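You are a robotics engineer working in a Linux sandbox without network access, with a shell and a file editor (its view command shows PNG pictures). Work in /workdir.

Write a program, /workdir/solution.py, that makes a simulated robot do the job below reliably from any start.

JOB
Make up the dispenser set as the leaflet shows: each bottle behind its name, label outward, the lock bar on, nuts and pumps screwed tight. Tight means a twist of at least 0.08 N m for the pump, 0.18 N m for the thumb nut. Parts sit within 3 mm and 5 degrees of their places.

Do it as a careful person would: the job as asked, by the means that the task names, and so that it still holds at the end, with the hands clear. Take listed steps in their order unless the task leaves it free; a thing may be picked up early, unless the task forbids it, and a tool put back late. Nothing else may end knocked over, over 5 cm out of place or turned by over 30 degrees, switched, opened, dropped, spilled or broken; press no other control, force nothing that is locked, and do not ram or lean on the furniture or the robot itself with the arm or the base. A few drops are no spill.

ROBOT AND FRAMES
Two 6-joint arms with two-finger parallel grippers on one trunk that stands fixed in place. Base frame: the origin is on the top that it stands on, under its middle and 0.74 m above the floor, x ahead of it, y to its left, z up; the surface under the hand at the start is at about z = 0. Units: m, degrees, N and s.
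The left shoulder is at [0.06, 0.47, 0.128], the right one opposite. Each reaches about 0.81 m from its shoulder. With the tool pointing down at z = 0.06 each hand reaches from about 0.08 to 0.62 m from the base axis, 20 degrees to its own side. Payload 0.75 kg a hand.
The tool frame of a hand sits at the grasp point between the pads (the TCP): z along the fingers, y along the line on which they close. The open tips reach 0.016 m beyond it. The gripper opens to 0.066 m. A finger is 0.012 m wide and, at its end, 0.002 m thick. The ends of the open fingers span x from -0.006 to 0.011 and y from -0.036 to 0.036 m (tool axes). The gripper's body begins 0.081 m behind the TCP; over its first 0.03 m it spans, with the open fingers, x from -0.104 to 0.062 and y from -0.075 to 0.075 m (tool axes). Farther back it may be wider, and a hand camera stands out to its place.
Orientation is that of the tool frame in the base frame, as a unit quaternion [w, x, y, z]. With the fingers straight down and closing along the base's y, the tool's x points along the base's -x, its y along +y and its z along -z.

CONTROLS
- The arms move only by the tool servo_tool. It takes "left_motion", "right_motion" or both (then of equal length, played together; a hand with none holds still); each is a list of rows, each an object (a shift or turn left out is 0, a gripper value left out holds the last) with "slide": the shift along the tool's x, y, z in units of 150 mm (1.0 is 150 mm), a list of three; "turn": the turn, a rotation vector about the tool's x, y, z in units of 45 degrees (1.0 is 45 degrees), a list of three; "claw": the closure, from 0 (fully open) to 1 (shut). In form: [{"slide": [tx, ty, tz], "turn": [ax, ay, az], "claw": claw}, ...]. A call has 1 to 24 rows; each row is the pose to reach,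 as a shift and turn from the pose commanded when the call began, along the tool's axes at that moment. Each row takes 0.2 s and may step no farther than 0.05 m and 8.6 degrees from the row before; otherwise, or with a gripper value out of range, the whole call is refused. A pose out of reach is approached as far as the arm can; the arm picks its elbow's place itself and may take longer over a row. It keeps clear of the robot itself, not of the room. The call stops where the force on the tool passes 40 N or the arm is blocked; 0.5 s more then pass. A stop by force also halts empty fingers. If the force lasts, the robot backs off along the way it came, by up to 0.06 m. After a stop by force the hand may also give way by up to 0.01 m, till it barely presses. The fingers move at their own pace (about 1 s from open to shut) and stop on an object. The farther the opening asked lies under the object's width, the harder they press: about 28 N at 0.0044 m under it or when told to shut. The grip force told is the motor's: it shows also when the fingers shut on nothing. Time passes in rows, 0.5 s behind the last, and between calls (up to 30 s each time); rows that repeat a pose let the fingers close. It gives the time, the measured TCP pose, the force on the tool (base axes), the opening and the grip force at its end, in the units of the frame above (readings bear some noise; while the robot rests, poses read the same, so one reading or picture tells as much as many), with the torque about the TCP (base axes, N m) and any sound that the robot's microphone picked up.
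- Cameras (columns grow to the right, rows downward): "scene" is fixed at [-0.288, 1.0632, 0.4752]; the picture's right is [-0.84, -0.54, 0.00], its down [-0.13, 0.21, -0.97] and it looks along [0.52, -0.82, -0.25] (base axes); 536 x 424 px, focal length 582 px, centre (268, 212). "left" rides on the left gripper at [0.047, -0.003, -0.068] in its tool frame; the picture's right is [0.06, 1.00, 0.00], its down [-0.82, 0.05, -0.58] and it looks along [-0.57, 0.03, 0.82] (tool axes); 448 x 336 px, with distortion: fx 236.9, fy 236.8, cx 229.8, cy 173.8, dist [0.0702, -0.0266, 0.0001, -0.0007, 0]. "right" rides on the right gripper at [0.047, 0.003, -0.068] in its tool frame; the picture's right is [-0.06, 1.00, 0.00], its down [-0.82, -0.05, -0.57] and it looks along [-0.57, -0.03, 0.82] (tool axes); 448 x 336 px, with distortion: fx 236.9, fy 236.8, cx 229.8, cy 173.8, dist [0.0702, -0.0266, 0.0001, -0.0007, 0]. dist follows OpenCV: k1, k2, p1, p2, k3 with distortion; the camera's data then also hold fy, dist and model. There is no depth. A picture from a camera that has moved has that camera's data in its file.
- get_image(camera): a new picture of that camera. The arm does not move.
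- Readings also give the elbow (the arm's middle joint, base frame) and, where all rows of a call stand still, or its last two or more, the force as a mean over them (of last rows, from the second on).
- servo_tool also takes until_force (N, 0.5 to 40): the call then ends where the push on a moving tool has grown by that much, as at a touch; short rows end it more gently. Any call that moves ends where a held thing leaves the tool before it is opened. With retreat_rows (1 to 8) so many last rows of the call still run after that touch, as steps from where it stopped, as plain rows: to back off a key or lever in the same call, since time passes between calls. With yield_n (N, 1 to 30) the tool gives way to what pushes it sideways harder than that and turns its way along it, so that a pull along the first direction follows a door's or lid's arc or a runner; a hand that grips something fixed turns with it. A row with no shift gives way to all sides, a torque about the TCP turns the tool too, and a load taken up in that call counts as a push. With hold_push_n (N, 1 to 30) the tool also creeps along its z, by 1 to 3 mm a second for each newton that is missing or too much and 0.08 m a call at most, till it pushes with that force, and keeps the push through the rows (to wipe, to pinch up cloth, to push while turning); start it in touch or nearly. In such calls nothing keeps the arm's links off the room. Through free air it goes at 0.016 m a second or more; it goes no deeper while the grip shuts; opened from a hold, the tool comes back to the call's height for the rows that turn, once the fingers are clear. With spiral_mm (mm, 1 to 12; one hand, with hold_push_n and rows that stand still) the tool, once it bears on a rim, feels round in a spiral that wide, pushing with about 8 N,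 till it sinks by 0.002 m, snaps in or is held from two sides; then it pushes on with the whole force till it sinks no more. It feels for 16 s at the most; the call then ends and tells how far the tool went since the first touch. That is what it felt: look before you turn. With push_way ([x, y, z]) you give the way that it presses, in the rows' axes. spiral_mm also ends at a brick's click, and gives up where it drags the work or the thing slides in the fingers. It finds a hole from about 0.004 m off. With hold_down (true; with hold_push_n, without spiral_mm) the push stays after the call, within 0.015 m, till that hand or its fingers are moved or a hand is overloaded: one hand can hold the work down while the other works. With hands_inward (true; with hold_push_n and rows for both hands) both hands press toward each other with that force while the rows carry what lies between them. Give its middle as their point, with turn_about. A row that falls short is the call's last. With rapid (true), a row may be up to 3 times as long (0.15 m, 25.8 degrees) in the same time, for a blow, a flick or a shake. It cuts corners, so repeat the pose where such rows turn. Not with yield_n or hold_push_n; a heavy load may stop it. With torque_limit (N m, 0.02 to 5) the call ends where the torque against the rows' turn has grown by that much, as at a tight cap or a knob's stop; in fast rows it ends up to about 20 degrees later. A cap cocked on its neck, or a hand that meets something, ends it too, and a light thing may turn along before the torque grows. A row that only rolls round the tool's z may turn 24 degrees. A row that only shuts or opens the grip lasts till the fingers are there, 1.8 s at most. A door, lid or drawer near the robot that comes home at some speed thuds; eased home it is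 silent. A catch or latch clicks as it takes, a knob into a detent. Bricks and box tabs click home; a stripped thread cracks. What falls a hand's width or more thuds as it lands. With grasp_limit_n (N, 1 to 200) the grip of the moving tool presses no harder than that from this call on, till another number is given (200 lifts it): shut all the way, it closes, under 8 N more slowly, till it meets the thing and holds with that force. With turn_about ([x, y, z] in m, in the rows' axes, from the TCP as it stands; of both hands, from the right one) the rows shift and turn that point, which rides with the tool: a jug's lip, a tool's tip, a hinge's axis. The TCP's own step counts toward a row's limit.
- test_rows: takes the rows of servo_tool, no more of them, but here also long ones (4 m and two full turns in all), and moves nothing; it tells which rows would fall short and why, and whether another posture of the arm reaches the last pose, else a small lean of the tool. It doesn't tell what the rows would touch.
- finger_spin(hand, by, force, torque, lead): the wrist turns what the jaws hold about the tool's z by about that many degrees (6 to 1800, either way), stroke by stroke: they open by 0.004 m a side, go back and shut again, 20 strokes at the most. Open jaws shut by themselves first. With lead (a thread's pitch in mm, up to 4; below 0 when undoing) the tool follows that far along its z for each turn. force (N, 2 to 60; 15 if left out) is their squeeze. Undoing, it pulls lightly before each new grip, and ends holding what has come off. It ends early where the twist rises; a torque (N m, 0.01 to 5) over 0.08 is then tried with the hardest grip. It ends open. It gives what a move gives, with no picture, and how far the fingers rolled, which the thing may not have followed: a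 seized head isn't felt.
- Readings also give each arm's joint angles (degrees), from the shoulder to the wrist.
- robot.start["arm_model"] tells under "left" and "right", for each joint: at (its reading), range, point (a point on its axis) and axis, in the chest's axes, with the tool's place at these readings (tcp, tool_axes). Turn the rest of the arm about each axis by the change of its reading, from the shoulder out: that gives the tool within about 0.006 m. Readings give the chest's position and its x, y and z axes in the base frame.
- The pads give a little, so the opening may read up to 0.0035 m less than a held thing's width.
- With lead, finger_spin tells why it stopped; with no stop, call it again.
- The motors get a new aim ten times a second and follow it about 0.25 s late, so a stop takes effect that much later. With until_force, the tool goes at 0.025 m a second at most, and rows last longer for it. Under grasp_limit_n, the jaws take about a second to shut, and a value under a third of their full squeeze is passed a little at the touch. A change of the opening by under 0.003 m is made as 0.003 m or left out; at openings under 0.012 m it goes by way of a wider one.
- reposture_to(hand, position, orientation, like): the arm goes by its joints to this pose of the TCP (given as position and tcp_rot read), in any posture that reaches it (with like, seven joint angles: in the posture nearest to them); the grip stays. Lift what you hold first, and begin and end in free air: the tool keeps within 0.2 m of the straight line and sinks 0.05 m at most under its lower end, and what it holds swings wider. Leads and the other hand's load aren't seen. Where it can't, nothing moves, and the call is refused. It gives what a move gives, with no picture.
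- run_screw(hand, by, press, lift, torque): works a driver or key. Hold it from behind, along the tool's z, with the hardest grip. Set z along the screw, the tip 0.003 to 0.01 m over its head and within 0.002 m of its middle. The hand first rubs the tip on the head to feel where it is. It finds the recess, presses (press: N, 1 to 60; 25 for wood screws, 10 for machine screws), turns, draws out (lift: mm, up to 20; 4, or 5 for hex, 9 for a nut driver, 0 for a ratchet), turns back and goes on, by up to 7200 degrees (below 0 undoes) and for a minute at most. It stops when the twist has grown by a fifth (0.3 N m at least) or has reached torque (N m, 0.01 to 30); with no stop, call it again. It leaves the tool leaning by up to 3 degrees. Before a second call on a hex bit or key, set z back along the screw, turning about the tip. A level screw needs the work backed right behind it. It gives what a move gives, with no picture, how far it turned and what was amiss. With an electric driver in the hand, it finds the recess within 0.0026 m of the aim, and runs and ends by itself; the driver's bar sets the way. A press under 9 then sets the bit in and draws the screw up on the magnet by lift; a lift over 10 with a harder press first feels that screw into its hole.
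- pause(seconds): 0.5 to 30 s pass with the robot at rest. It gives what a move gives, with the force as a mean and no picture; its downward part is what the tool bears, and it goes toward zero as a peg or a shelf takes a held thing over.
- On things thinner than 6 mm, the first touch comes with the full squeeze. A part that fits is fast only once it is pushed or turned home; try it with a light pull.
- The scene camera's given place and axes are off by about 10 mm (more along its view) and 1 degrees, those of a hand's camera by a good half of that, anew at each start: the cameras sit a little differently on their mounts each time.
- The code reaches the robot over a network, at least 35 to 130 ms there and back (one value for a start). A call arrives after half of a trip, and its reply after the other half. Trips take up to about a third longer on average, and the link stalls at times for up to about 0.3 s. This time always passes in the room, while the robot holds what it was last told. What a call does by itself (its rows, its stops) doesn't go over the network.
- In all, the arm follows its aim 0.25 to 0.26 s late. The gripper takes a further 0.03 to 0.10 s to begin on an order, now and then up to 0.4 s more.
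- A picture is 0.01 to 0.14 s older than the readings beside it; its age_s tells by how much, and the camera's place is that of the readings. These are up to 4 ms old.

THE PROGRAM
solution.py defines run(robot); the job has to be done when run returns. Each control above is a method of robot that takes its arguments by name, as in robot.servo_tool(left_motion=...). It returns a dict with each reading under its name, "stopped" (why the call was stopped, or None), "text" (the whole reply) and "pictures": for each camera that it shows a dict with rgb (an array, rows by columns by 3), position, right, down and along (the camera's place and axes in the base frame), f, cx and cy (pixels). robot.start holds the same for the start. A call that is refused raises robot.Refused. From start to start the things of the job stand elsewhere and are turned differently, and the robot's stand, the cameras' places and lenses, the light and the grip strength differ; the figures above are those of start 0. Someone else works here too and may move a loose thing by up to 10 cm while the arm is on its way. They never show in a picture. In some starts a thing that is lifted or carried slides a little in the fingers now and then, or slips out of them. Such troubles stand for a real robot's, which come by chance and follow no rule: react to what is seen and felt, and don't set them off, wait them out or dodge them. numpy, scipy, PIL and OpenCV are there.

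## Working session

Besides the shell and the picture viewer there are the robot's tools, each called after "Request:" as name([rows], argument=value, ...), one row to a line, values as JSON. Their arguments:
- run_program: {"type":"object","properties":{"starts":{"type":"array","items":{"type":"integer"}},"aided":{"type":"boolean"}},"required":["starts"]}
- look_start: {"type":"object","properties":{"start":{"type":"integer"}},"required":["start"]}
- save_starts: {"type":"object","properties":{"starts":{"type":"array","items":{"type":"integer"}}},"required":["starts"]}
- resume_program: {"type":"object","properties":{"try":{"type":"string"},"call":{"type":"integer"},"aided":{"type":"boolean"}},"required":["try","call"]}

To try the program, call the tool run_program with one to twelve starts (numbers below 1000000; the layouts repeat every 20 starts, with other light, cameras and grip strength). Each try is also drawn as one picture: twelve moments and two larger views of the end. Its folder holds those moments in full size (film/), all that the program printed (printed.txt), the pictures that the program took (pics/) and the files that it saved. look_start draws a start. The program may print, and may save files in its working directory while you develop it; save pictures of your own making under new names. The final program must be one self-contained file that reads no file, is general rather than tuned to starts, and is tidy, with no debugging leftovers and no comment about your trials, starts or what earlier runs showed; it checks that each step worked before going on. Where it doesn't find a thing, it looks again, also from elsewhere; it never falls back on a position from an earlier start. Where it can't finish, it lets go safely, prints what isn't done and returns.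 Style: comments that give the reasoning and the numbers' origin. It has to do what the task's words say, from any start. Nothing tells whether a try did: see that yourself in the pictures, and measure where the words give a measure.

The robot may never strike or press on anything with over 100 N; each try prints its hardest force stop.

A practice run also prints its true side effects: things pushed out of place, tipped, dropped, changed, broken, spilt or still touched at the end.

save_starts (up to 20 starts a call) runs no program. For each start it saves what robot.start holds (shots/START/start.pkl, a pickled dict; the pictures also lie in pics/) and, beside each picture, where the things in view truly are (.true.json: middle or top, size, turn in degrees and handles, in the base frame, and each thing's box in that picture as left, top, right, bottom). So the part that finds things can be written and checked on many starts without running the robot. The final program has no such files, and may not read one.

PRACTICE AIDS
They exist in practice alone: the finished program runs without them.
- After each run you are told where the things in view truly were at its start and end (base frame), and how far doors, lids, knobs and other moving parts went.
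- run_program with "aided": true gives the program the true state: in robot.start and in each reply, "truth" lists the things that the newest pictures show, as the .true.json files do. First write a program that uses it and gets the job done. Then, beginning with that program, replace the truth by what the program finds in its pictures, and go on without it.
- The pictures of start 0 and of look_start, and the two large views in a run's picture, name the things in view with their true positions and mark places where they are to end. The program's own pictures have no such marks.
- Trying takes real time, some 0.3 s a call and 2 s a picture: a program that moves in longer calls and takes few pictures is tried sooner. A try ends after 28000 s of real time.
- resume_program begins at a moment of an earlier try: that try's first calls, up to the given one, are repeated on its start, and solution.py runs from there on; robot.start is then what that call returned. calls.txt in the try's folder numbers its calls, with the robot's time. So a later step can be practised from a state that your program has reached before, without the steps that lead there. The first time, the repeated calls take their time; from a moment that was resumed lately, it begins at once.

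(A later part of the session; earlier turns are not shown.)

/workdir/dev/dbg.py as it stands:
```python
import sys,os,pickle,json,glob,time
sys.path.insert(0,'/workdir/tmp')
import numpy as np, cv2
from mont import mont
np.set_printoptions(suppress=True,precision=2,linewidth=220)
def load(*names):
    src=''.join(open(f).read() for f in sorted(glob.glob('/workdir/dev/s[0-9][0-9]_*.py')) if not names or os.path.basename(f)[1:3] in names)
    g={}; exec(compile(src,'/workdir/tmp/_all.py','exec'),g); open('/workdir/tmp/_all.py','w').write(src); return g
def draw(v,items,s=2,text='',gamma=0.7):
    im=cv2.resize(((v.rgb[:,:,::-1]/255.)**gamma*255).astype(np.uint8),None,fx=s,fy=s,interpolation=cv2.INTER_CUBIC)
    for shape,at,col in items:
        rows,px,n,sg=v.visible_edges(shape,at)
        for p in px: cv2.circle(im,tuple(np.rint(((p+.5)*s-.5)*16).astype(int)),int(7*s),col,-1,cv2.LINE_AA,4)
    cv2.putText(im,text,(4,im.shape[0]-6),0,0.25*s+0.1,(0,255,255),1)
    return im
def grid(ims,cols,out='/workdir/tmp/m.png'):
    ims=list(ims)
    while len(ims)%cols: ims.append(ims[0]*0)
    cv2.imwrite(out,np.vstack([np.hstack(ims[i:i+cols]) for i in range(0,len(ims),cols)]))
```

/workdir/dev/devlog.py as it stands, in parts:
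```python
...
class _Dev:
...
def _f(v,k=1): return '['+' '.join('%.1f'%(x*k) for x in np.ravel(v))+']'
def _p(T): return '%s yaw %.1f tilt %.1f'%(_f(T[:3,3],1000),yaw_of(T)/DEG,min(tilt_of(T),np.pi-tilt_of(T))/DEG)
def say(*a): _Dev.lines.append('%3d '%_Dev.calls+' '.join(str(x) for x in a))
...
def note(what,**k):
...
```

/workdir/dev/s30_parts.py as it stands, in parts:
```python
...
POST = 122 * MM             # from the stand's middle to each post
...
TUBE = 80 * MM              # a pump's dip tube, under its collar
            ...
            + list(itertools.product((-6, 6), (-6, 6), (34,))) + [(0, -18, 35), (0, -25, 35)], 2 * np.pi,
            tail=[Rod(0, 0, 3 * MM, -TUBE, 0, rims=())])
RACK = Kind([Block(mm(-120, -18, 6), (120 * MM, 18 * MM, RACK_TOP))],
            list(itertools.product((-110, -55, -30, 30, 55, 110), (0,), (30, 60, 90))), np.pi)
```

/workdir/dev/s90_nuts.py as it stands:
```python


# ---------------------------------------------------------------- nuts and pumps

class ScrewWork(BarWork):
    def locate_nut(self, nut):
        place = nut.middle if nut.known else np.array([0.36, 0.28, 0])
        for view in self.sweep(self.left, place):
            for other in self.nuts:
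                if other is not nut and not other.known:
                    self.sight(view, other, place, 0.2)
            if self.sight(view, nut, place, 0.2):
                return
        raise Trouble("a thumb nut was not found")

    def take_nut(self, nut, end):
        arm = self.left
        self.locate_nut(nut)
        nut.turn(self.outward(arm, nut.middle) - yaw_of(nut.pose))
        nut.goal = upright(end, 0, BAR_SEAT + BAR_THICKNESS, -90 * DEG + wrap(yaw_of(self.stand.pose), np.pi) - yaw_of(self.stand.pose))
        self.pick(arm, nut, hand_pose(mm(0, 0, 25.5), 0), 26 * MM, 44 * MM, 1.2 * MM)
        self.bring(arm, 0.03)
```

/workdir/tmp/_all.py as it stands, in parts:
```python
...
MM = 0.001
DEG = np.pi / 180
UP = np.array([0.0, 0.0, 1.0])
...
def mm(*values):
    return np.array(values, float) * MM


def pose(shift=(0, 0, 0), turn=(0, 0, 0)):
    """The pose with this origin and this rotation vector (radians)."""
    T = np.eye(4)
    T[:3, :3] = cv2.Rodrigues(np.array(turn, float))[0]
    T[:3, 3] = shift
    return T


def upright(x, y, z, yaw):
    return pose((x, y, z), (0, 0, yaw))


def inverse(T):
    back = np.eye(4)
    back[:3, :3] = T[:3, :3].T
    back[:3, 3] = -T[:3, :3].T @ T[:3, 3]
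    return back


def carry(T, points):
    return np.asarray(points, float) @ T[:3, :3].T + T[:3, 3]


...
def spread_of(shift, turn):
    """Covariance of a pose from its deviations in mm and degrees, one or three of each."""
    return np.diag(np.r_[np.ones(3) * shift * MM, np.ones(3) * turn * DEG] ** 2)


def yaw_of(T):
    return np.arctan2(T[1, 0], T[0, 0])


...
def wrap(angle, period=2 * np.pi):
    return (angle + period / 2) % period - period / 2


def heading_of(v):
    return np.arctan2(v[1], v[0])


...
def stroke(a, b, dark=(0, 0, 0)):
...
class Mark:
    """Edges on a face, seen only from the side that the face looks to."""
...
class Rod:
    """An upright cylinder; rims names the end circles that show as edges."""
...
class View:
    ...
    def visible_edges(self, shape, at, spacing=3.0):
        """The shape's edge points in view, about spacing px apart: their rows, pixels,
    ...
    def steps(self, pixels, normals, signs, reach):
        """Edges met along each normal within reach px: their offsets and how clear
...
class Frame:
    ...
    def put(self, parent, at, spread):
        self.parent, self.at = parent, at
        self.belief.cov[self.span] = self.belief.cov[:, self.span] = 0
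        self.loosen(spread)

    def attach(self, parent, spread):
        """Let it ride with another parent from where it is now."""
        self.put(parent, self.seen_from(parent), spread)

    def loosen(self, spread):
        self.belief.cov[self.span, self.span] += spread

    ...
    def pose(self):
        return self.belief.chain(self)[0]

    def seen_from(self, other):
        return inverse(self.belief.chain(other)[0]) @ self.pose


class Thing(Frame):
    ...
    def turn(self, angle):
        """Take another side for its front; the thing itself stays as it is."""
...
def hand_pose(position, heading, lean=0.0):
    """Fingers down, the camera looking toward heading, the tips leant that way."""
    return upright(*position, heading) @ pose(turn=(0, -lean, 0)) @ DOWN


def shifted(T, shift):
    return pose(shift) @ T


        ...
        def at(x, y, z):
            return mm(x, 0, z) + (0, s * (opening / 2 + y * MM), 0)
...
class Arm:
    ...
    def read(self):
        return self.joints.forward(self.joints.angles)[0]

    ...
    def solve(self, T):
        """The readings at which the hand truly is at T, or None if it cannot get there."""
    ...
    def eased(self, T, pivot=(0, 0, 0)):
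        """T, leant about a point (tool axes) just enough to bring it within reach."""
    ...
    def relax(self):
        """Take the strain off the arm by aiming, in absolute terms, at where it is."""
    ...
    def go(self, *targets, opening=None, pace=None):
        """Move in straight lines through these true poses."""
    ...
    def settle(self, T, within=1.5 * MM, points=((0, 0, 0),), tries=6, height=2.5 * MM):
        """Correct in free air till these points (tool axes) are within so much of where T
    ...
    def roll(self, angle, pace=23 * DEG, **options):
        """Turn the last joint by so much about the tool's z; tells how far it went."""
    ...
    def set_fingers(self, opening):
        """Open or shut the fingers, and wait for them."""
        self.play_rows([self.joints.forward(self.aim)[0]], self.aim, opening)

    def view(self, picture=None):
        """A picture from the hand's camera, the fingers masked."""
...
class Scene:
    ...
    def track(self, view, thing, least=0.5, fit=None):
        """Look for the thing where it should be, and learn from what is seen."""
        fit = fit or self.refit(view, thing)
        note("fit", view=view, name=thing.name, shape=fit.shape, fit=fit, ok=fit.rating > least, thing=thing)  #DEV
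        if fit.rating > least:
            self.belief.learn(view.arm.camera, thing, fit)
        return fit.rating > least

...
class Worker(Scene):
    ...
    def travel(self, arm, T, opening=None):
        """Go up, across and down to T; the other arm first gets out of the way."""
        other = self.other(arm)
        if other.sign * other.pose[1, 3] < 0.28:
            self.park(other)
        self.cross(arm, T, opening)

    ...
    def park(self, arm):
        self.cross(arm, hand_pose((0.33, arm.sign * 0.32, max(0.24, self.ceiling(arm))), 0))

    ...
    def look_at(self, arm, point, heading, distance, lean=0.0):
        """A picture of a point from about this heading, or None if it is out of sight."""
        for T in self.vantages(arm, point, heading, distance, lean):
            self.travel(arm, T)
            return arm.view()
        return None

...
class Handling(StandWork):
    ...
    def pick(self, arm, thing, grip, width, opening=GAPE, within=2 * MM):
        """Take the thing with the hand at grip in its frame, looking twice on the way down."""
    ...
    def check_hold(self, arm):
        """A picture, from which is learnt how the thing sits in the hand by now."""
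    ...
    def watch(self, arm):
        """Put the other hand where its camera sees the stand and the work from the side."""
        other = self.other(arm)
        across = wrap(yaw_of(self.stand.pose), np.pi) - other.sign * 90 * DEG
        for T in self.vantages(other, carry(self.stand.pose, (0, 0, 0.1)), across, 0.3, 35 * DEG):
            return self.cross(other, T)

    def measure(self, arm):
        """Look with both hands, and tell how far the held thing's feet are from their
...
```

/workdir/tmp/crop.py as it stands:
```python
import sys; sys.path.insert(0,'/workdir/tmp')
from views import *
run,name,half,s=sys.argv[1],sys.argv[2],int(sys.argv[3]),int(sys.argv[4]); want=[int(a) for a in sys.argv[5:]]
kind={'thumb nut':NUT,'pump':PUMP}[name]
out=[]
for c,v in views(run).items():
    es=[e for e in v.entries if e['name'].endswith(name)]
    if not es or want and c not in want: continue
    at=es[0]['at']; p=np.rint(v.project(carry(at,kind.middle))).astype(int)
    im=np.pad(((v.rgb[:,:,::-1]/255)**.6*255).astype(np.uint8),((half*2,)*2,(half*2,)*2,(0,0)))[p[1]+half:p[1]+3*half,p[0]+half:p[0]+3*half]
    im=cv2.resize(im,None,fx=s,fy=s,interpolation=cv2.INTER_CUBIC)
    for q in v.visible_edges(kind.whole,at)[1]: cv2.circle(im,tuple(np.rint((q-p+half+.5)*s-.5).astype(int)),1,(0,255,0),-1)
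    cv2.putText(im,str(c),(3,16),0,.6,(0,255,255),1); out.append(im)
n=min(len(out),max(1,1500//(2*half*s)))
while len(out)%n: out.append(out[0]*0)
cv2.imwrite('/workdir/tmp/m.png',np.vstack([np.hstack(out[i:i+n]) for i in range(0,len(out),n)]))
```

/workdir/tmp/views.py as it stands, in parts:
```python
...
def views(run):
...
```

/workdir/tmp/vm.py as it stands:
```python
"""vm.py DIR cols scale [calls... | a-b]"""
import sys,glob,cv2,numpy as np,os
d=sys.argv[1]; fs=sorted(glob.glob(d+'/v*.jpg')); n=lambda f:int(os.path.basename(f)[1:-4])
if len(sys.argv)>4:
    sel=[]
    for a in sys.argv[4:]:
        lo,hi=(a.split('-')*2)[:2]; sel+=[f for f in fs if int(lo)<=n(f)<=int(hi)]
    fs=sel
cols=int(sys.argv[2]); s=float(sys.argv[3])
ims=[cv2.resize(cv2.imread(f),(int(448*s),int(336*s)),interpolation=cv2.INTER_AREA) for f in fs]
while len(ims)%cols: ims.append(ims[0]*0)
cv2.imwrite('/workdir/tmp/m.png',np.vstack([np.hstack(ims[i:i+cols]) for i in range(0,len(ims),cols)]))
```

```bash
cd /workdir; d=$(ls -d runs/* | tail -1); grep "PECK\|  down\|  rolled\|Trouble\|Error\|spiral" $d/dev.txt | cut -c1-260
```

```text
221 PECK (0, 0) True [0.3 -1.3 21.3][-1.2 0.1] TRUE z20 t2 ([0.222, -0.002], -169.0) inhand [-1.2 -0.0 -24.3 0.1 0.2 -0.1] 
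  down [0.3 0.4 13.1][0.6 0.6] TRUE z12 t0 ([0.222, -0.002], -169.0) inhand [-1.3 -0.0 -24.1 0.2 0.4 -0.1]
222 CALL servo_tool {'hold_push_n': 5, 'spiral_mm': 4} t 317.5 the left tool went since the first touch: [-0.001, 0.002, -0.006] | stopped in row 4 (left hand): it sank and bears again, or is held from two sides; the commanded pose is now the measured one
  rolled [1.2 -1.6 7.4][0.7 0.8] TRUE z6 t0 ([0.222, -0.002], -169.0) inhand [-1.4 -0.0 -24.0 0.2 0.6 -0.1]
233 PECK (1.5, 0) False [4.4 -1.3 21.5][-0.8 -0.7] TRUE z20 t1 ([0.222, -0.002], -169.0) inhand [-1.4 -0.1 -23.9 0.2 0.6 -0.1] 
  down [1.5 1.6 13.6][1.3 0.6] TRUE z12 t1 ([0.222, -0.002], -169.0) inhand [-1.4 -0.1 -23.9 0.3 0.5 -0.1]
234 CALL servo_tool {'hold_push_n': 5, 'spiral_mm': 4} t 336.3 the left tool went since the first touch: [-0.0007, 0.0033, -0.0063] | stopped in row 4 (left hand): it sank and bears again, or is held from two sides; the commanded pose is now the measured one
  rolled [1.5 -1.7 7.5][0.2 0.9] TRUE z6 t0 ([0.222, -0.002], -169.0) inhand [-1.7 -0.0 -23.7 0.4 1.9 -0.1]
244 PECK (0, 1.5) True [0.1 0.5 28.4][-0.1 0.1] TRUE z26 t1 ([0.222, -0.002], -169.0) inhand [-1.7 0.0 -23.8 0.6 1.8 -0.1] 
  down [-1.0 2.8 13.5][0.9 0.7] TRUE z12 t1 ([0.222, -0.002], -169.0) inhand [-1.7 0.1 -23.8 0.6 1.9 -0.1]
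245 CALL servo_tool {'hold_push_n': 5, 'spiral_mm': 4} t 356.4 the left tool went since the first touch: [-0.0031, 0.0038, -0.0066] | stopped in row 4 (left hand): it sank and bears again, or is held from two sides; the commanded pose is now the measured one
  rolled [1.5 -1.6 7.4][-0.1 0.9] TRUE z6 t0 ([0.222, -0.002], -169.0) inhand [-2.4 0.1 -23.2 0.6 3.9 -0.1]
256 PECK (-1.5, 0) True [-1.5 -0.0 32.0][0.1 -0.1] TRUE z30 t1 ([0.222, -0.002], -169.0) inhand [-2.4 0.0 -23.2 0.6 3.9 -0.1] 
  down [-1.9 1.2 13.5][1.0 0.4] TRUE z12 t1 ([0.222, -0.002], -169.0) inhand [-2.4 0.1 -23.2 0.5 3.8 -0.1]
257 CALL servo_tool {'hold_push_n': 5, 'spiral_mm': 4} t 377.0 the left tool went since the first touch: [-0.0039, 0.0022, -0.0065] | stopped in row 4 (left hand): it sank and bears again, or is held from two sides; the commanded pose is now the measured one
  rolled [1.4 -1.6 7.6][-0.5 1.1] TRUE z6 t0 ([0.222, -0.002], -169.0) inhand [-3.0 0.0 -22.7 0.3 6.4 -0.1]
266 PECK (0, -1.5) True [1.7 -0.4 32.7][0.6 -0.0] TRUE z30 t1 ([0.222, -0.002], -169.0) inhand [-3.0 -0.0 -22.7 0.1 6.3 -0.0] 
  down [-0.2 -1.2 13.3][0.2 0.3] TRUE z12 t1 ([0.222, -0.002], -169.0) inhand [-3.0 -0.0 -22.7 0.1 6.3 -0.0]
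267 CALL servo_tool {'hold_push_n': 5, 'spiral_mm': 4} t 400.0 the left tool went since the first touch: [-0.002, -0.0002, -0.0061] | stopped in row 4 (left hand): it sank and bears again, or is held from two sides; the commanded pose is now the measured one
  rolled [1.6 -0.9 7.3][0.6 0.7] TRUE z6 t0 ([0.222, -0.002], -169.0) inhand [-3.0 -0.0 -22.6 -0.0 6.8 -0.0]
278 PECK (0, 0) True [1.0 0.1 31.9][-0.1 -0.6] TRUE z30 t1 ([0.222, -0.002], -169.0) inhand [-3.0 -0.1 -22.6 -0.1 7.0 -0.0] 
  down [-0.3 0.2 13.1][0.7 0.3] TRUE z12 t1 ([0.222, -0.002], -169.0) inhand [-3.1 -0.1 -22.6 -0.2 7.1 0.0]
279 CALL servo_tool {'hold_push_n': 5, 'spiral_mm': 4} t 417.8 the left tool went since the first touch: [-0.002, 0.001, -0.0061] | stopped in row 4 (left hand): it sank and bears again, or is held from two sides; the commanded pose is now the measured one
  rolled [1.4 -1.3 7.8][-1.4 0.9] TRUE z6 t0 ([0.222, -0.001], -169.0) inhand [-4.1 -0.1 -22.0 -0.4 10.8 0.1]
287 PECK (0, 0) True [2.2 2.2 28.4][-0.0 -0.6] TRUE z28 t1 ([0.222, -0.001], -169.0) inhand [-4.0 -0.2 -22.0 -0.6 10.4 0.2] 
  down [1.3 -0.5 7.4][0.0 0.3] TRUE z6 t0 ([0.222, -0.001], -169.0) inhand [-4.0 -0.2 -22.1 -0.8 10.8 0.2]
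295 PECK (0, 0) True [2.1 0.0 30.1][-0.2 -0.4] TRUE z30 t0 ([0.222, -0.001], -169.0) inhand [-4.0 -0.3 -22.2 -1.0 10.9 0.3] 
  down [-0.5 1.0 13.3][1.1 0.7] TRUE z12 t2 ([0.222, -0.001], -169.0) inhand [-4.0 -0.3 -22.2 -1.0 11.0 0.3]
296 CALL servo_tool {'hold_push_n': 5, 'spiral_mm': 4} t 444.4 the left tool went since the first touch: [-0.0016, 0.001, -0.0061] | stopped in row 4 (left hand): it sank and bears again, or is held from two sides; the commanded pose is now the measured one
  rolled [1.4 -0.2 7.3][0.2 -0.1] TRUE z6 t0 ([0.222, -0.001], -169.0) inhand [-4.0 -0.3 -22.3 -1.0 11.2 0.3]
```

```bash
cd /workdir; cat > dev/e10.py <<'E'
def resume(job):
    arm=job.right
    job.bar.put(job.stand,job.bar.goal,spread_of((.4,.4,.2),(.1,.05,.15)))
    for b in job.bottles: b.put(job.stand,b.goal,spread_of((.5,.5,.2),(.3,.3,1)))
    for p in job.pumps:
        say(p.known,_p(p.pose))
        for hd,lean in ((0,-10),(90,-10)):
            v=job.look_at(arm,carry(p.pose,mm(0,0,30)),hd*DEG,0.14,lean*DEG)
            p.loosen(spread_of((4,4,1),(1,1,5)))
            job.track(v,p)
    job.park(arm)
    arm=job.left
    for x in (-POST,POST):
        T=hand_pose(carry(job.stand.pose,(x,0,0.145)),-85*DEG)
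        if T[0,3]>0.2: continue
        job.travel(arm,T,40*MM)
        say(_f(arm.joints.angles/DEG))
        for s in (1,-1):
            r=arm.robot.test_rows(left_motion=[{"turn":[0,0,s*k*12/45]} for k in range(1,16)])
            say({k:v for k,v in r.items() if k not in('pictures',)})
E
python3 build.py dev/e10.py 023_start9 195 2>&1 | tail -1
```

```text
1759 lines
```

Request:
resume_program(try="023_start9", call=195)

```text
start 9: the program ran to its end; ended at 308 s after 17 calls; force stops 0; side effects: none; picture: runs/034_start9/film.png
truly, at the start (base frame, m): dispenser stand middle [0.37, 0.033, 0.064], turned -177.0 degrees; shampoo bottle middle [0.343, 0.361, 0.068], turned -100.0 degrees; conditioner bottle middle [0.441, 0.343, 0.068], turned -100.0 degrees; body wash bottle middle [0.244, 0.379, 0.068], turned -100.0 degrees; lock bar middle [0.375, -0.118, 0.024], turned -6.0 degrees; pump middle [0.275, -0.198, 0.074], turned -96.0 degrees; pump middle [0.347, -0.188, 0.074], turned -63.0 degrees; pump middle [0.444, -0.215, 0.074], turned -96.0 degrees; thumb nut middle [0.377, 0.268, 0.016], turned -10.0 degrees; blue bottle tray middle [0.337, 0.326, 0.007], turned -100.0 degrees; blue pump tray middle [0.371, -0.162, 0.047], turned -96.0 degrees; dispenser leaflet middle [0.689, -0.02, 0.133], turned -88.0 degrees
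truly, at the end (base frame, m): dispenser stand middle [0.222, -0.002, 0.064], turned -169.0 degrees; shampoo bottle middle [0.287, 0.01, 0.074], turned -170.0 degrees; conditioner bottle middle [0.222, -0.003, 0.074], turned -169.0 degrees; body wash bottle middle [0.157, -0.015, 0.074], turned -170.0 degrees; lock bar middle [0.223, -0.003, 0.112], turned 11.0 degrees; pump middle [0.275, -0.198, 0.074], turned -96.0 degrees; pump middle [0.347, -0.188, 0.074], turned -63.0 degrees; pump middle [0.444, -0.215, 0.074], turned -96.0 degrees; thumb nut middle [0.279, 0.286, 0.016], turned -10.0 degrees; thumb nut middle [0.377, 0.268, 0.016], turned -10.0 degrees; blue pump tray middle [0.371, -0.162, 0.047], turned -96.0 degrees; blue bottle tray middle [0.337, 0.326, 0.007], turned -100.0 degrees
```

```bash
cd /workdir; d=$(ls -d runs/* | tail -1); grep -v " go \|CALL" $d/dev.txt | head -16 | cut -c1-900; python3 tmp/crop.py $(basename $d) pump 80 3
```

```text
195 True [452.7 -216.9 94.2] yaw -95.8 tilt 0.1
198    r OK  pump r0.67 m0.69 n149 c0.00 s0 [451.5 -215.8 94.4] yaw -96.2 tilt 0.0
200    r OK  pump r0.69 m0.71 n167 c0.00 s3 [449.5 -213.6 94.5] yaw -96.2 tilt 1.8
200 True [281.6 -198.7 93.8] yaw 23.1 tilt 0.7
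202    r OK  pump r0.60 m0.61 n165 c0.00 s1 [281.8 -198.7 95.6] yaw 26.1 tilt 0.3
204    r OK  pump r0.56 m0.58 n163 c0.00 s2 [280.1 -197.8 95.5] yaw 21.4 tilt 0.8
204 True [353.5 -184.3 93.7] yaw -60.9 tilt 0.2
206    r OK  pump r0.72 m0.74 n167 c0.00 s2 [352.3 -184.9 93.7] yaw -62.6 tilt 1.8
208    r OK  pump r0.61 m0.62 n171 c0.00 s1 [350.8 -183.7 93.1] yaw -63.3 tilt 1.0
210 [83.1 29.7 65.2 4.3 86.8 -5.0]
211 {'stopped': None, 'text': 'left hand would fall short: row 15 (row 15: joint 6 at its end (1 is at the shoulder); short by 0.001 m and 9.0 degrees; another posture of the arm reaches the last pose)', 'left hand would fall short': 'row 15 (row 15: joint 6 at its end (1 is at the shoulder); short by 0.001 m and 9.0 degrees; another posture of the arm reaches the last pose)'}
212 {'stopped': None, 'text': 'every row is in reach', 'every row is in reach': ''}
212 left zeros [1.7 0.1 -0.1 -4.3 -0.6 4.6] mount [5.3 -3.5 1.5] sag [0.0 -0.1 -0.0 -0.0 0.0 -0.0]
212 right zeros [0.9 0.2 -0.3 -2.6 0.2 1.6] mount [4.7 4.2 -6.6] sag [-0.1 -0.1 -0.0 0.0 0.0 0.0]
212 stand [221.7 -1.5 0.7] yaw -169.7 tilt 0.1
212 shampoo bottle [286.7 10.4 12.8] yaw -169.7 tilt 0.1
```

View /workdir/tmp/m.png

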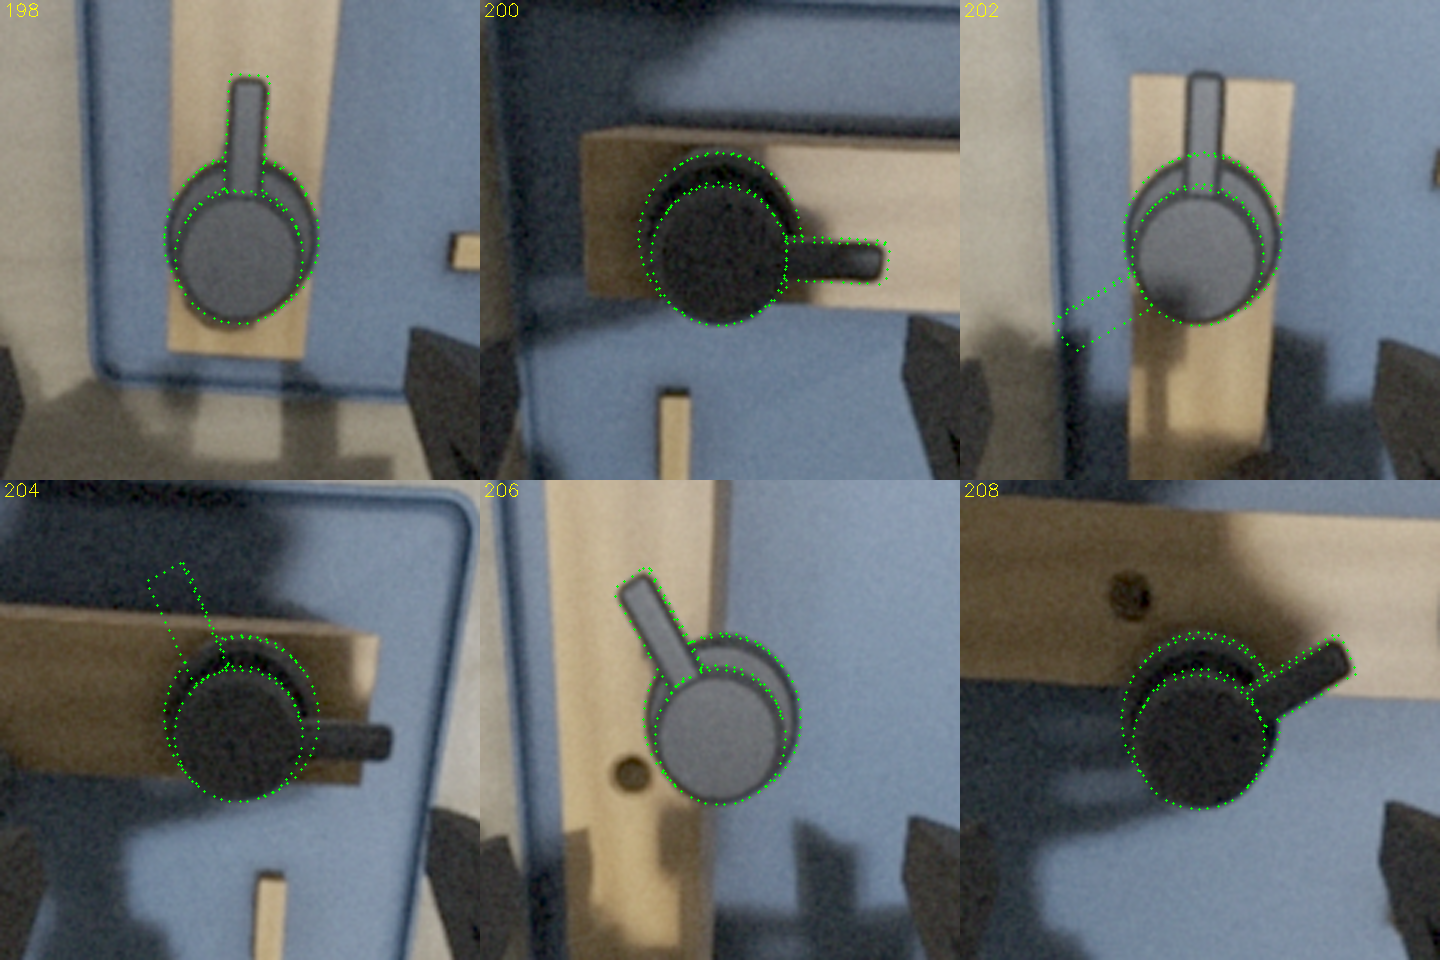

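```bash
cd /workdir; cat > tmp/noz.py <<'E'
import sys; sys.path.insert(0,'/workdir/tmp')
from views import *
SIDES=[Mark(stroke(mm(*a,37),mm(*b,37))) for a,b in (((-3.1,-17),(-3.1,-28)),((3.1,-17),(3.1,-28)),((-2.5,-28.8),(2.5,-28.8)))]
def scan(view,at):
    def clearness(turn):
        s=[]
        for side in SIDES:
            _,pixels,normals,signs=view.visible_edges(side,at@upright(0,0,0,turn),1.5)
            if len(pixels)<3: return 0
            offset,clear=view.steps(pixels,normals,signs,2)
            s.append(clear.mean(0).max()+0*clear.max(1).mean() if 0 else clear.max(1).mean())
        return np.prod(s)**(1/3)
    T=np.arange(0,360,4)*DEG; S=np.array([clearness(t) for t in T]); k=S.argmax()
    return T[k]/DEG,S[k],S[np.abs(wrap(T-T[k]))>20*DEG].max()
for run in sys.argv[1:]:
  for c,v in views(run).items():
    for e in v.entries:
        if e['name']=='pump' and e['ok']:
            t,a,b=scan(v,e['at']); print(c,round(wrap((yaw_of(e['world'])+t*DEG))/DEG),round(a,2),round(b,2))
E
python3 tmp/noz.py 034_start9
```

```text
198 -96 0.99 0.79
200 -96 0.99 0.63
202 -101 0.99 0.68
204 -90 0.97 0.57
206 -61 0.99 0.65
208 -63 0.98 0.78
```

```bash
cd /workdir; python3 - <<'E'
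s=open('dev/s30_parts.py').read()
s=s.replace("""            tail=[Rod(0, 0, 3 * MM, -TUBE, 0, rims=())])
""","""            tail=[Rod(0, 0, 3 * MM, -TUBE, 0, rims=())], weight=0.2)
# The sides and the end of the nozzle, where it stands out over the collar.
NOZZLE = [Mark(stroke(mm(*a, 37), mm(*b, 37))) for a, b in
          (((-3.1, -17), (-3.1, -28)), ((3.1, -17), (3.1, -28)), ((-2.5, -28.8), (2.5, -28.8)))]
""")
open('dev/s30_parts.py','w').write(s)
s=open('dev/s90_nuts.py').read()
s+='''
    def find_nozzle(self, view, pump):
        """Turn the pump's frame to where the picture shows all three edges of its nozzle."""
        def clearness(at):
            edges = [view.visible_edges(edge, at, 1.5)[1:] for edge in NOZZLE]
            return np.prod([view.steps(*edge, 2)[1].max(1).mean() if len(edge[0]) > 2 else 0 for edge in edges])

        turns = np.arange(0, 360, 4) * DEG
        scores = np.array([clearness(pump.seen_from(view.arm.camera) @ upright(0, 0, 0, turn)) for turn in turns])
        best = turns[scores.argmax()]
        note("nozzle", turn=best / DEG, best=scores.max(), other=scores[np.abs(wrap(turns - best)) > 20 * DEG].max())  #DEV
        pump.turn(best)
        pump.loosen(spread_of(0, (0, 0, 4)))
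        return scores.max() > max(0.6, 1.15 * scores[np.abs(wrap(turns - best)) > 20 * DEG].max())
'''
open('dev/s90_nuts.py','w').write(s)
E
cat > dev/e10.py <<'E'
def resume(job):
    arm=job.right
    job.bar.put(job.stand,job.bar.goal,spread_of((.4,.4,.2),(.1,.05,.15)))
    for b in job.bottles: b.put(job.stand,b.goal,spread_of((.5,.5,.2),(.3,.3,1)))
    def truth():
        return [(t['centre'],t['yaw'],t['tilt'],t['foot_top_z']) for t in _Dev.replies[-1][2]['truth'] if t['name']=='pump' and t['centre'][1]>-.08]
    p=job.pumps[2]; bottle=job.bottles[0]
    v=job.look_at(arm,carry(p.pose,mm(0,0,30)),0,0.14,-10*DEG)
    p.loosen(spread_of((4,4,1),(1,1,5))); job.track(v,p); job.find_nozzle(v,p); job.track(v,p)
    grip=hand_pose(mm(0,0,23),-90*DEG)
    if arm.solve(p.pose@grip) is None: grip=hand_pose(mm(0,0,23),90*DEG)
    job.pick(arm,p,grip,32*MM,48*MM,1.2*MM)
    arm.go(shifted(arm.pose,0.09*UP),pace=0.012); job.check_hold(arm)
    # heading 90 at the goal
    yaw=wrap(100*DEG-heading_of(-grip[:3,0])-yaw_of(job.stand.pose))
    p.goal=upright(bottle.goal[0,3],0,0.135,yaw)
    def at(h):
        T=job.stand.pose@shifted(p.goal,h*UP)@inverse(p.at)
        return arm.eased(T,carry(p.at,(0,0,-min(h,TUBE))))
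    def look(tag):
        job.measure(arm); rel=p.seen_from(job.stand)
        say(tag,'tip',_f(carry(rel,(0,0,-TUBE))-p.goal[:3,3],1000),'collar',_f(rel[:3,3]-p.goal[:3,3],1000),truth())
    job.travel(arm,at(0.1)); job.watch(arm); look('arrive')
    arm.settle(at(0.088),1.5*MM,[carry(p.at,(0,0,-TUBE))]); look('hover')
    arm.go(at(0.07),at(0.05),pace=0.005); look('in')
    arm.go(at(0.03),at(0.015),pace=0.005); look('deep')
    arm.settle(at(0.01),1*MM,[p.at[:3,3]]); 
    arm.go(at(-0.010),pace=0.002); look('down')
E
python3 build.py dev/e10.py 023_start9 195 2>&1 | tail -1
```

```text
1784 lines
```

Request:
resume_program(try="023_start9", call=195, aided=true)

```text
start 9: the program ran to its end; ended at 328 s after 39 calls; force stops 0; side effects: soap pump1 is still touched; picture: runs/035_start9/film.png
truly, at the start (base frame, m): dispenser stand middle [0.37, 0.033, 0.064], turned -177.0 degrees; shampoo bottle middle [0.343, 0.361, 0.068], turned -100.0 degrees; conditioner bottle middle [0.441, 0.343, 0.068], turned -100.0 degrees; body wash bottle middle [0.244, 0.379, 0.068], turned -100.0 degrees; lock bar middle [0.375, -0.118, 0.024], turned -6.0 degrees; pump middle [0.275, -0.198, 0.074], turned -96.0 degrees; pump middle [0.347, -0.188, 0.074], turned -63.0 degrees; pump middle [0.444, -0.215, 0.074], turned -96.0 degrees; thumb nut middle [0.377, 0.268, 0.016], turned -10.0 degrees; blue bottle tray middle [0.337, 0.326, 0.007], turned -100.0 degrees; blue pump tray middle [0.371, -0.162, 0.047], turned -96.0 degrees; dispenser leaflet middle [0.689, -0.02, 0.133], turned -88.0 degrees
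truly, at the end (base frame, m): dispenser stand middle [0.222, -0.002, 0.064], turned -169.0 degrees; shampoo bottle middle [0.287, 0.01, 0.074], turned -170.0 degrees; conditioner bottle middle [0.222, -0.003, 0.074], turned -169.0 degrees; body wash bottle middle [0.157, -0.015, 0.074], turned -170.0 degrees; lock bar middle [0.223, -0.003, 0.112], turned 11.0 degrees; pump middle [0.275, -0.198, 0.074], turned -96.0 degrees; pump middle [0.286, 0.018, 0.109], turned -169.0 degrees; pump middle [0.444, -0.215, 0.074], turned -96.0 degrees; thumb nut middle [0.279, 0.286, 0.016], turned -10.0 degrees; thumb nut middle [0.377, 0.268, 0.016], turned -10.0 degrees; blue pump tray middle [0.371, -0.162, 0.047], turned -96.0 degrees; blue bottle tray middle [0.337, 0.326, 0.007], turned -100.0 degrees; dispenser leaflet middle [0.689, -0.02, 0.133], turned -88.0 degrees
```

```bash
cd /workdir; d=$(ls -d runs/* | tail -1); grep -v "CALL\|stand r\|hold \|measure" $d/dev.txt | head -50 | cut -c1-190; python3 tmp/vm.py $d 4 0.42
```

```text
196 l go [330.0 320.0 240.0] hd -0 lean 0 off [-3.4 0.6 -5.1] [0.6 0.6 -0.2] F [-4.0 1.8 -3.0] lag [-0.4 0.3 -1.5 0.1 0.3 0.2] mv [-33.2 14.8 -17.6 -11.4 36.2 49.5] 
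197 r go [371.1 -184.1 187.4] hd -0 lean 10 off [-2.5 -1.7 -9.3] [-0.9 1.2 0.0] F [5.3 5.1 0.9] lag [-0.3 -1.1 -0.8 0.1 0.3 -0.2] mv [-28.0 -14.2 21.8 5.8 1.7 -18.2] 
198    r OK  pump r0.70 m0.72 n163 c0.00 s2 [353.5 -184.3 94.0] yaw -62.7 tilt 1.8
198 nozzle {'turn': 0.0, 'best': np.float32(0.96130216), 'other': np.float32(0.2905535)}
198    r OK  pump r0.70 m0.72 n162 c0.00 s0 [353.5 -184.4 94.0] yaw -62.6 tilt 2.0
200 r go [353.5 -183.5 171.9] hd -153 lean 2 off [0.4 -2.3 -9.9] [-1.0 1.2 -0.2] F [6.2 6.3 0.9] lag [0.3 -1.7 -0.1 -0.1 -0.1 -0.2] mv [5.4 -5.6 10.8 -8.3 -11.7 -201.6] 
201    r OK  pump r0.67 m0.68 n182 c0.00 s3 [350.0 -186.2 93.7] yaw -62.7 tilt 1.5
202 r go [351.9 -184.3 146.9] hd -153 lean 2 off [-0.3 -1.4 -7.5] [-0.9 0.9 0.1] F [5.0 4.2 1.0] lag [-0.0 -1.5 0.1 0.3 -0.2 -0.1] mv [-0.1 0.0 4.5 0.5 -4.8 -0.3] 
203    r OK  pump r0.62 m0.63 n210 c0.00 s1 [351.7 -184.9 93.5] yaw -62.6 tilt 1.4
204 r go [351.9 -184.3 116.8] hd -153 lean 1 off [-2.1 -2.1 -4.4] [-0.5 0.8 0.0] F [-0.3 0.9 2.5] lag [-0.1 -0.1 -0.2 0.0 -0.2 0.2] mv [-0.1 0.7 4.4 0.4 -5.7 -0.1] 
205 r go [351.9 -184.3 116.8] hd -153 lean 1 off [-1.4 -1.9 -4.3] [-0.4 0.5 -0.3] F [-2.2 -2.6 -1.3] lag [0.0 -0.8 -1.0 -0.0 0.0 0.2] mv [0.0 -0.0 0.0 -0.1 -0.2 0.4] 
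206 r go [351.9 -184.3 116.8] hd -153 lean 1 off [-0.5 -1.2 -2.8] [-0.3 0.3 -0.2] F [-2.0 -2.0 -2.4] lag [0.1 -0.9 -1.0 -0.0 0.2 -0.6] mv [-0.0 -0.0 -0.3 -0.0 0.0 -0.1] 
207 r go [351.9 -184.3 116.8] hd -153 lean 1 off [-0.2 -1.2 -2.6] [-0.2 0.2 -0.1] F [-0.2 -1.3 -1.9] lag [0.1 -1.0 -1.1 0.0 0.2 -0.5] mv [-0.0 -0.0 0.0 -0.1 -0.1 -0.1] 
208 r go [351.9 -184.3 116.8] hd -153 lean 1 off [-0.4 -1.3 -2.3] [-0.3 0.3 -0.1] F [0.1 -1.0 -2.1] lag [0.2 -1.2 -1.2 0.0 0.2 -0.2] mv [-0.0 0.0 -0.1 0.1 0.2 -0.0] 
209 r go [351.9 -184.3 116.8] hd -153 lean 1 off [0.4 -0.3 -1.9] [-0.1 0.0 0.1] F [-0.8 0.4 -3.6] lag [0.2 -1.3 -1.3 0.0 0.3 0.1] mv [0.1 -0.0 -0.1 -0.1 -0.3 -0.2] 
210 gripped {'opening': 0.0307, 'squeeze': 32.8}
211 r go [352.6 -183.9 206.6] hd -153 lean 1 off [-0.3 0.1 -3.0] [-0.2 0.4 0.2] F [-0.7 -0.5 -3.5] lag [0.1 -1.4 -1.3 -0.0 0.4 -0.2] mv [-0.0 -2.6 -13.3 0.1 16.3 -0.5] 
212    r OK  pump r0.68 m0.69 n194 c0.00 s1 in hand [0.3 -0.1 -22.3 0.3 1.1 89.4]
213 r go [282.1 0.4 257.6] hd 101 lean 6 off [1.6 -1.1 -3.5] [-0.7 0.4 -0.3] F [-4.4 -8.5 -4.1] lag [0.4 -0.8 -0.5 0.1 -0.4 0.2] mv [19.5 26.5 -52.0 1.7 18.8 127.1] 
214 l go [192.8 154.5 308.4] hd -80 lean 35 off [0.7 1.8 -6.9] [1.2 0.5 0.3] F [2.1 -3.7 3.3] lag [0.2 -0.7 -0.3 0.4 -0.4 -0.6] mv [31.4 -13.5 5.9 11.6 -25.0 -49.4] 
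215    r OK  pump r0.64 m0.66 n193 c0.00 s1 in hand [0.2 -0.1 -22.3 0.5 1.1 89.0]
216    l OK  pump r0.68 m0.72 n91 c0.00 s4 [284.0 2.7 232.5] yaw -170.7 tilt 5.2
216 arrive tip [-0.9 0.2 16.9] collar [2.7 6.4 96.5] [([0.285, 0.011, 0.213], -170.0, 5, [0.151, 0.275])]
217 r go [283.1 2.9 245.8] hd 101 lean 5 off [2.0 -0.5 -3.2] [-0.4 0.4 0.0] F [-4.9 -10.0 -5.6] lag [0.5 -0.7 -0.4 -0.3 -0.1 -0.1] mv [0.1 1.7 -0.7 -0.3 0.7 -0.6] 
218 r go [283.1 2.9 245.8] hd 101 lean 5 off [0.8 0.8 -4.4] [-0.5 0.3 0.0] F [4.7 7.2 4.5] lag [0.4 -1.9 0.5 -0.3 -0.4 0.5] mv [0.2 0.1 0.1 -0.1 -0.2 0.2] 
219 r go [283.1 2.9 245.8] hd 101 lean 5 off [0.1 0.5 -6.0] [-0.8 0.0 -0.1] F [6.0 11.9 4.7] lag [0.2 -2.1 -0.1 0.1 -0.2 0.3] mv [0.2 -0.3 0.8 -0.5 -0.3 0.1] 
220 r go [283.1 2.9 245.8] hd 101 lean 5 off [-0.6 0.6 0.6] [0.1 -0.3 0.2] F [5.5 11.3 4.0] lag [-0.1 -1.7 -0.8 0.4 0.2 -0.1] mv [0.0 -0.5 -0.3 0.1 -0.1 -0.2] 
221    r OK  pump r0.64 m0.65 n195 c0.00 s0 in hand [0.2 -0.0 -22.4 0.6 1.1 89.0]
222    l OK  pump r0.74 m0.77 n89 c0.00 s2 [282.8 4.5 224.3] yaw -169.9 tilt 4.3
222 hover tip [0.8 0.2 8.7] collar [4.1 5.0 88.4] [([0.284, 0.012, 0.205], -169.0, 4, [0.143, 0.266])]
223 r go [286.2 9.6 208.2] hd 101 lean 1 off [-0.8 -0.3 -0.6] [0.1 0.3 -0.2] F [-0.7 -1.5 0.0] lag [0.1 -0.4 -1.1 -0.1 0.4 -0.1] mv [-0.1 4.3 -0.1 0.2 -0.0 0.3] 
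224    r OK  pump r0.60 m0.61 n185 c0.00 s0 in hand [0.1 -0.0 -22.3 0.7 1.2 89.0]
225    l OK  pump r0.66 m0.71 n62 c0.00 s0 [284.7 9.6 185.8] yaw -170.2 tilt 0.1
225 in tip [1.8 0.4 -30.2] collar [1.5 0.3 49.8] [([0.285, 0.016, 0.165], -169.0, 1, [0.105, 0.226])]
226 r go [286.2 9.6 173.2] hd 101 lean 1 off [-1.0 -0.3 -5.3] [-0.5 0.4 -0.1] F [5.3 12.2 2.5] lag [0.0 -1.9 -0.5 0.0 0.1 -0.1] mv [-0.0 -3.6 14.6 -0.0 -10.5 -0.2] 
227    r OK  pump r0.58 m0.59 n179 c0.00 s0 in hand [0.0 -0.1 -22.3 0.7 1.3 88.9]
228    l OK  pump r0.60 m0.65 n41 c0.00 s0 [284.6 9.6 145.8] yaw -170.1 tilt 0.7
228 deep tip [2.3 1.0 -70.1] collar [1.6 0.2 9.9] [([0.285, 0.016, 0.126], -169.0, 1, [0.065, 0.186])]
229 r go [286.2 9.7 168.2] hd 101 lean 1 off [-1.1 -0.7 -5.9] [-0.6 0.3 0.1] F [4.8 12.1 2.0] lag [-0.1 -1.7 -0.9 0.1 0.3 -0.2] mv [-0.0 -0.5 2.1 -0.1 -1.7 -0.3] 
230 r go [286.2 9.7 168.2] hd 101 lean 1 off [-0.9 -0.7 -1.4] [-0.2 0.2 -0.1] F [-0.9 -0.6 -3.1] lag [-0.1 -1.6 -1.7 0.1 0.4 0.2] mv [-0.0 -0.2 -0.5 0.0 0.4 0.2] 
231 r go [286.2 9.7 168.2] hd 101 lean 1 off [-0.5 0.0 -1.1] [-0.0 0.0 -0.1] F [0.2 -1.2 -2.0] lag [-0.1 -0.8 -1.8 0.0 0.6 -0.4] mv [0.0 0.0 -0.1 -0.1 -0.1 0.0] 
232 r go [286.3 9.7 148.2] hd 101 lean 1 off [0.3 1.2 3.4] [0.2 -0.2 0.1] F [4.5 7.3 2.0] lag [-0.1 -1.7 0.0 0.2 -0.2 -0.2] mv [0.0 -0.4 3.8 -0.1 -3.7 -0.2] 
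233    r OK  pump r0.57 m0.59 n180 c0.00 s1 in hand [-0.1 -0.2 -22.3 0.7 1.5 89.0]
234    l OK  pump r0.54 m0.59 n43 c0.00 s1 [286.7 11.6 129.2] yaw -169.9 tilt 0.4
234 down tip [-1.1 -1.4 -86.7] collar [-0.8 -1.3 -6.7] [([0.286, 0.018, 0.109], -169.0, 0, [0.049, 0.169])]
234 left zeros [1.8 0.2 -0.1 -4.3 -0.5 4.6] mount [5.3 -3.5 1.6] sag [0.0 -0.1 -0.0 -0.0 0.0 -0.0]
234 right zeros [0.8 0.2 -0.4 -2.5 0.3 1.5] mount [5.1 4.1 -6.3] sag [-0.0 -1.0 -1.3 0.1 0.4 0.0]
234 stand [221.6 -1.7 0.7] yaw -169.6 tilt 0.1
234 shampoo bottle [286.5 10.2 12.9] yaw -169.6 tilt 0.1
234 conditioner bottle [221.5 -1.7 12.7] yaw -169.6 tilt 0.1
```

View /workdir/tmp/m.png

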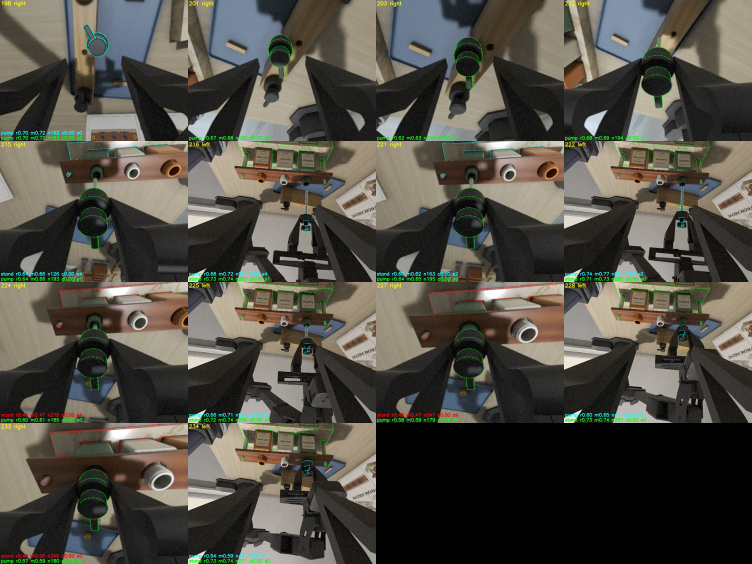

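```bash
cd /workdir; cat > dev/e11.py <<'E'
def resume(job):
    arm=job.right; p=arm.held
    def truth():
        return [(t['centre'],t['yaw'],t['tilt'],t['foot_top_z'][1]) for t in _Dev.replies[-1][2]['truth'] if t['name']=='pump' and t['centre'][1]>-.08]
    job.park(job.left)
    say(_f(arm.joints.angles/DEG))
    stop=False
    for i in range(7):
        for k in range(2):
            left=(arm.joints.angles[5]+168*DEG)
            if left<10*DEG: break
            a,r=arm.roll(min(left,180*DEG),8*DEG,torque_limit=0.1)
            arm.view(); say('fwd',round(a/DEG),_p(arm.pose),r['right_wrist_force'],r['right_wrist_torque'],arm.opening,truth())
            if r['halted']: stop=True; break
        if arm.adrift: arm.relax()
        arm.set_fingers(46*MM)
        if arm.held: p.attach(job.stand,spread_of(1,1)); arm.held=None
        here=arm.pose
        arm.go(shifted(here,0.045*UP),pace=0.01)
        v=arm.view(); say('open',truth())
        if stop: break
        arm.roll(-330*DEG if 0 else -180*DEG)
        T=hand_pose(here[:3,3],heading_of(-arm.pose[:3,0]))
        arm.go(T,pace=0.01); arm.settle(T,1*MM); arm.set_fingers(0)
E
python3 build.py dev/e11.py 035_start9 234 2>&1 | tail -1
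```

```text
1780 lines
```

Request:
resume_program(try="035_start9", call=234, aided=true)

```text
start 9: the program crashed; ended at 341 s after 7 calls; force stops 0; side effects: none; picture: runs/036_start9/film.png
truly, at the start (base frame, m): dispenser stand middle [0.37, 0.033, 0.064], turned -177.0 degrees; shampoo bottle middle [0.343, 0.361, 0.068], turned -100.0 degrees; conditioner bottle middle [0.441, 0.343, 0.068], turned -100.0 degrees; body wash bottle middle [0.244, 0.379, 0.068], turned -100.0 degrees; lock bar middle [0.375, -0.118, 0.024], turned -6.0 degrees; pump middle [0.275, -0.198, 0.074], turned -96.0 degrees; pump middle [0.347, -0.188, 0.074], turned -63.0 degrees; pump middle [0.444, -0.215, 0.074], turned -96.0 degrees; thumb nut middle [0.377, 0.268, 0.016], turned -10.0 degrees; blue bottle tray middle [0.337, 0.326, 0.007], turned -100.0 degrees; blue pump tray middle [0.371, -0.162, 0.047], turned -96.0 degrees; dispenser leaflet middle [0.689, -0.02, 0.133], turned -88.0 degrees
truly, at the end (base frame, m): dispenser stand middle [0.222, -0.002, 0.064], turned -169.0 degrees; shampoo bottle middle [0.287, 0.01, 0.074], turned -170.0 degrees; conditioner bottle middle [0.222, -0.003, 0.074], turned -169.0 degrees; body wash bottle middle [0.157, -0.015, 0.074], turned -170.0 degrees; lock bar middle [0.223, -0.003, 0.112], turned 11.0 degrees; pump middle [0.275, -0.198, 0.074], turned -96.0 degrees; pump middle [0.285, 0.004, 0.105], turned -22.0 degrees; pump middle [0.444, -0.215, 0.074], turned -96.0 degrees; thumb nut middle [0.279, 0.286, 0.016], turned -10.0 degrees; thumb nut middle [0.377, 0.268, 0.016], turned -10.0 degrees; blue bottle tray middle [0.337, 0.326, 0.007], turned -100.0 degrees; blue pump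 tray middle [0.371, -0.162, 0.047], turned -96.0 degrees; dispenser leaflet middle [0.689, -0.02, 0.133], turned -88.0 degrees
Traceback (most recent call last):
  File "solution.py", line 1770, in run
    try: _run(_Recorder(robot))
         ~~~~^^^^^^^^^^^^^^^^^^
  File "solution.py", line 1710, in run
    resume(job)
    ~~~~~~^^^^^
  File "solution.py", line 1695, in resume
    arm.go(shifted(here,0.045*UP),pace=0.01)
    ~~~~~~^^^^^^^^^^^^^^^^^^^^^^^^^^^^^^^^^^
  File "solution.py", line 928, in go
    raise Trouble(f"the {self.side} hand cannot reach {T[:3, 3].round(3)}")
<run_path>.Trouble: the right hand cannot reach [0.286 0.011 0.194]
```

```bash
cd /workdir; d=$(ls -d runs/* | tail -1); grep -v "reposture\| go \|stand r\|hold \|measure" $d/dev.txt | head -30 | cut -c1-230
```

```text
235 [64.0 38.0 47.6 2.8 93.9 -37.7]
236 CALL servo_tool {'torque_limit': 0.1} t 335.9 
237 fwd 130 [285.0 10.2 149.1] yaw 151.2 tilt 0.4 [-2.5, -6.1, -6.4] [0.18, -0.17, 0.05] 0.0307 [([0.293, 0.008, 0.106], 61.0, 1, 0.167)]
238 CALL servo_tool {'torque_limit': 0.1} t 338.8 right hand out of reach, approached as far as the arm can: row 11 (row 11: joint 6 at its end (1 is at the shoulder); short by 0.001 m and 3.0 degrees)
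239 fwd 83 [286.2 11.0 149.3] yaw 68.2 tilt 0.7 [-0.5, -1.1, -3.0] [0.0, -0.16, 0.07] 0.0307 [([0.286, 0.005, 0.107], -22.0, 1, 0.167)]
241 unreachable {'T': '[286.2 10.9 194.0] yaw 68.2 tilt 0.8'}
241 Traceback (most recent call last):
  File "solution.py", line 1770, in run
    try: _run(_Recorder(robot))
         ~~~~^^^^^^^^^^^^^^^^^^
  File "solution.py", line 1710, in run
    resume(job)
    ~~~~~~^^^^^
  File "solution.py", line 1695, in resume
    arm.go(shifted(here,0.045*UP),pace=0.01)
    ~~~~~~^^^^^^^^^^^^^^^^^^^^^^^^^^^^^^^^^^
  File "solution.py", line 928, in go
    raise Trouble(f"the {self.side} hand cannot reach {T[:3, 3].round(3)}")
<run_path>.Trouble: the right hand cannot reach [0.286 0.011 0.194]

241 left zeros [1.8 0.2 -0.1 -4.3 -0.5 4.6] mount [5.3 -3.5 1.6] sag [0.0 -0.0 -0.0 -0.0 0.0 -0.0]
241 right zeros [0.8 0.2 -0.3 -2.5 0.3 1.5] mount [5.1 4.1 -6.3] sag [-0.0 -1.0 -1.1 0.1 0.4 0.0]
241 stand [221.6 -1.7 0.7] yaw -169.6 tilt 0.1
241 shampoo bottle [286.5 10.2 12.9] yaw -169.6 tilt 0.1
241 conditioner bottle [221.5 -1.7 12.7] yaw -169.6 tilt 0.1
241 body wash bottle [156.6 -13.6 12.6] yaw -169.6 tilt 0.1
241 lock bar [221.3 -1.7 108.7] yaw -169.6 tilt 0.1
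241 pump [452.6 -217.0 94.2] yaw -95.8 tilt 0.1
241 pump [281.7 -198.8 93.8] yaw 23.1 tilt 0.7
241 pump [285.8 11.0 126.7] yaw -22.8 tilt 1.2
```

```bash
cd /workdir; sed -i 's/left=(arm.joints.angles\[5\]+168\*DEG)/left=(165*DEG-arm.joints.sense*arm.joints.angles[5])/' dev/e11.py; python3 build.py dev/e11.py 035_start9 234 2>&1 | tail -1
```

```text
1780 lines
```

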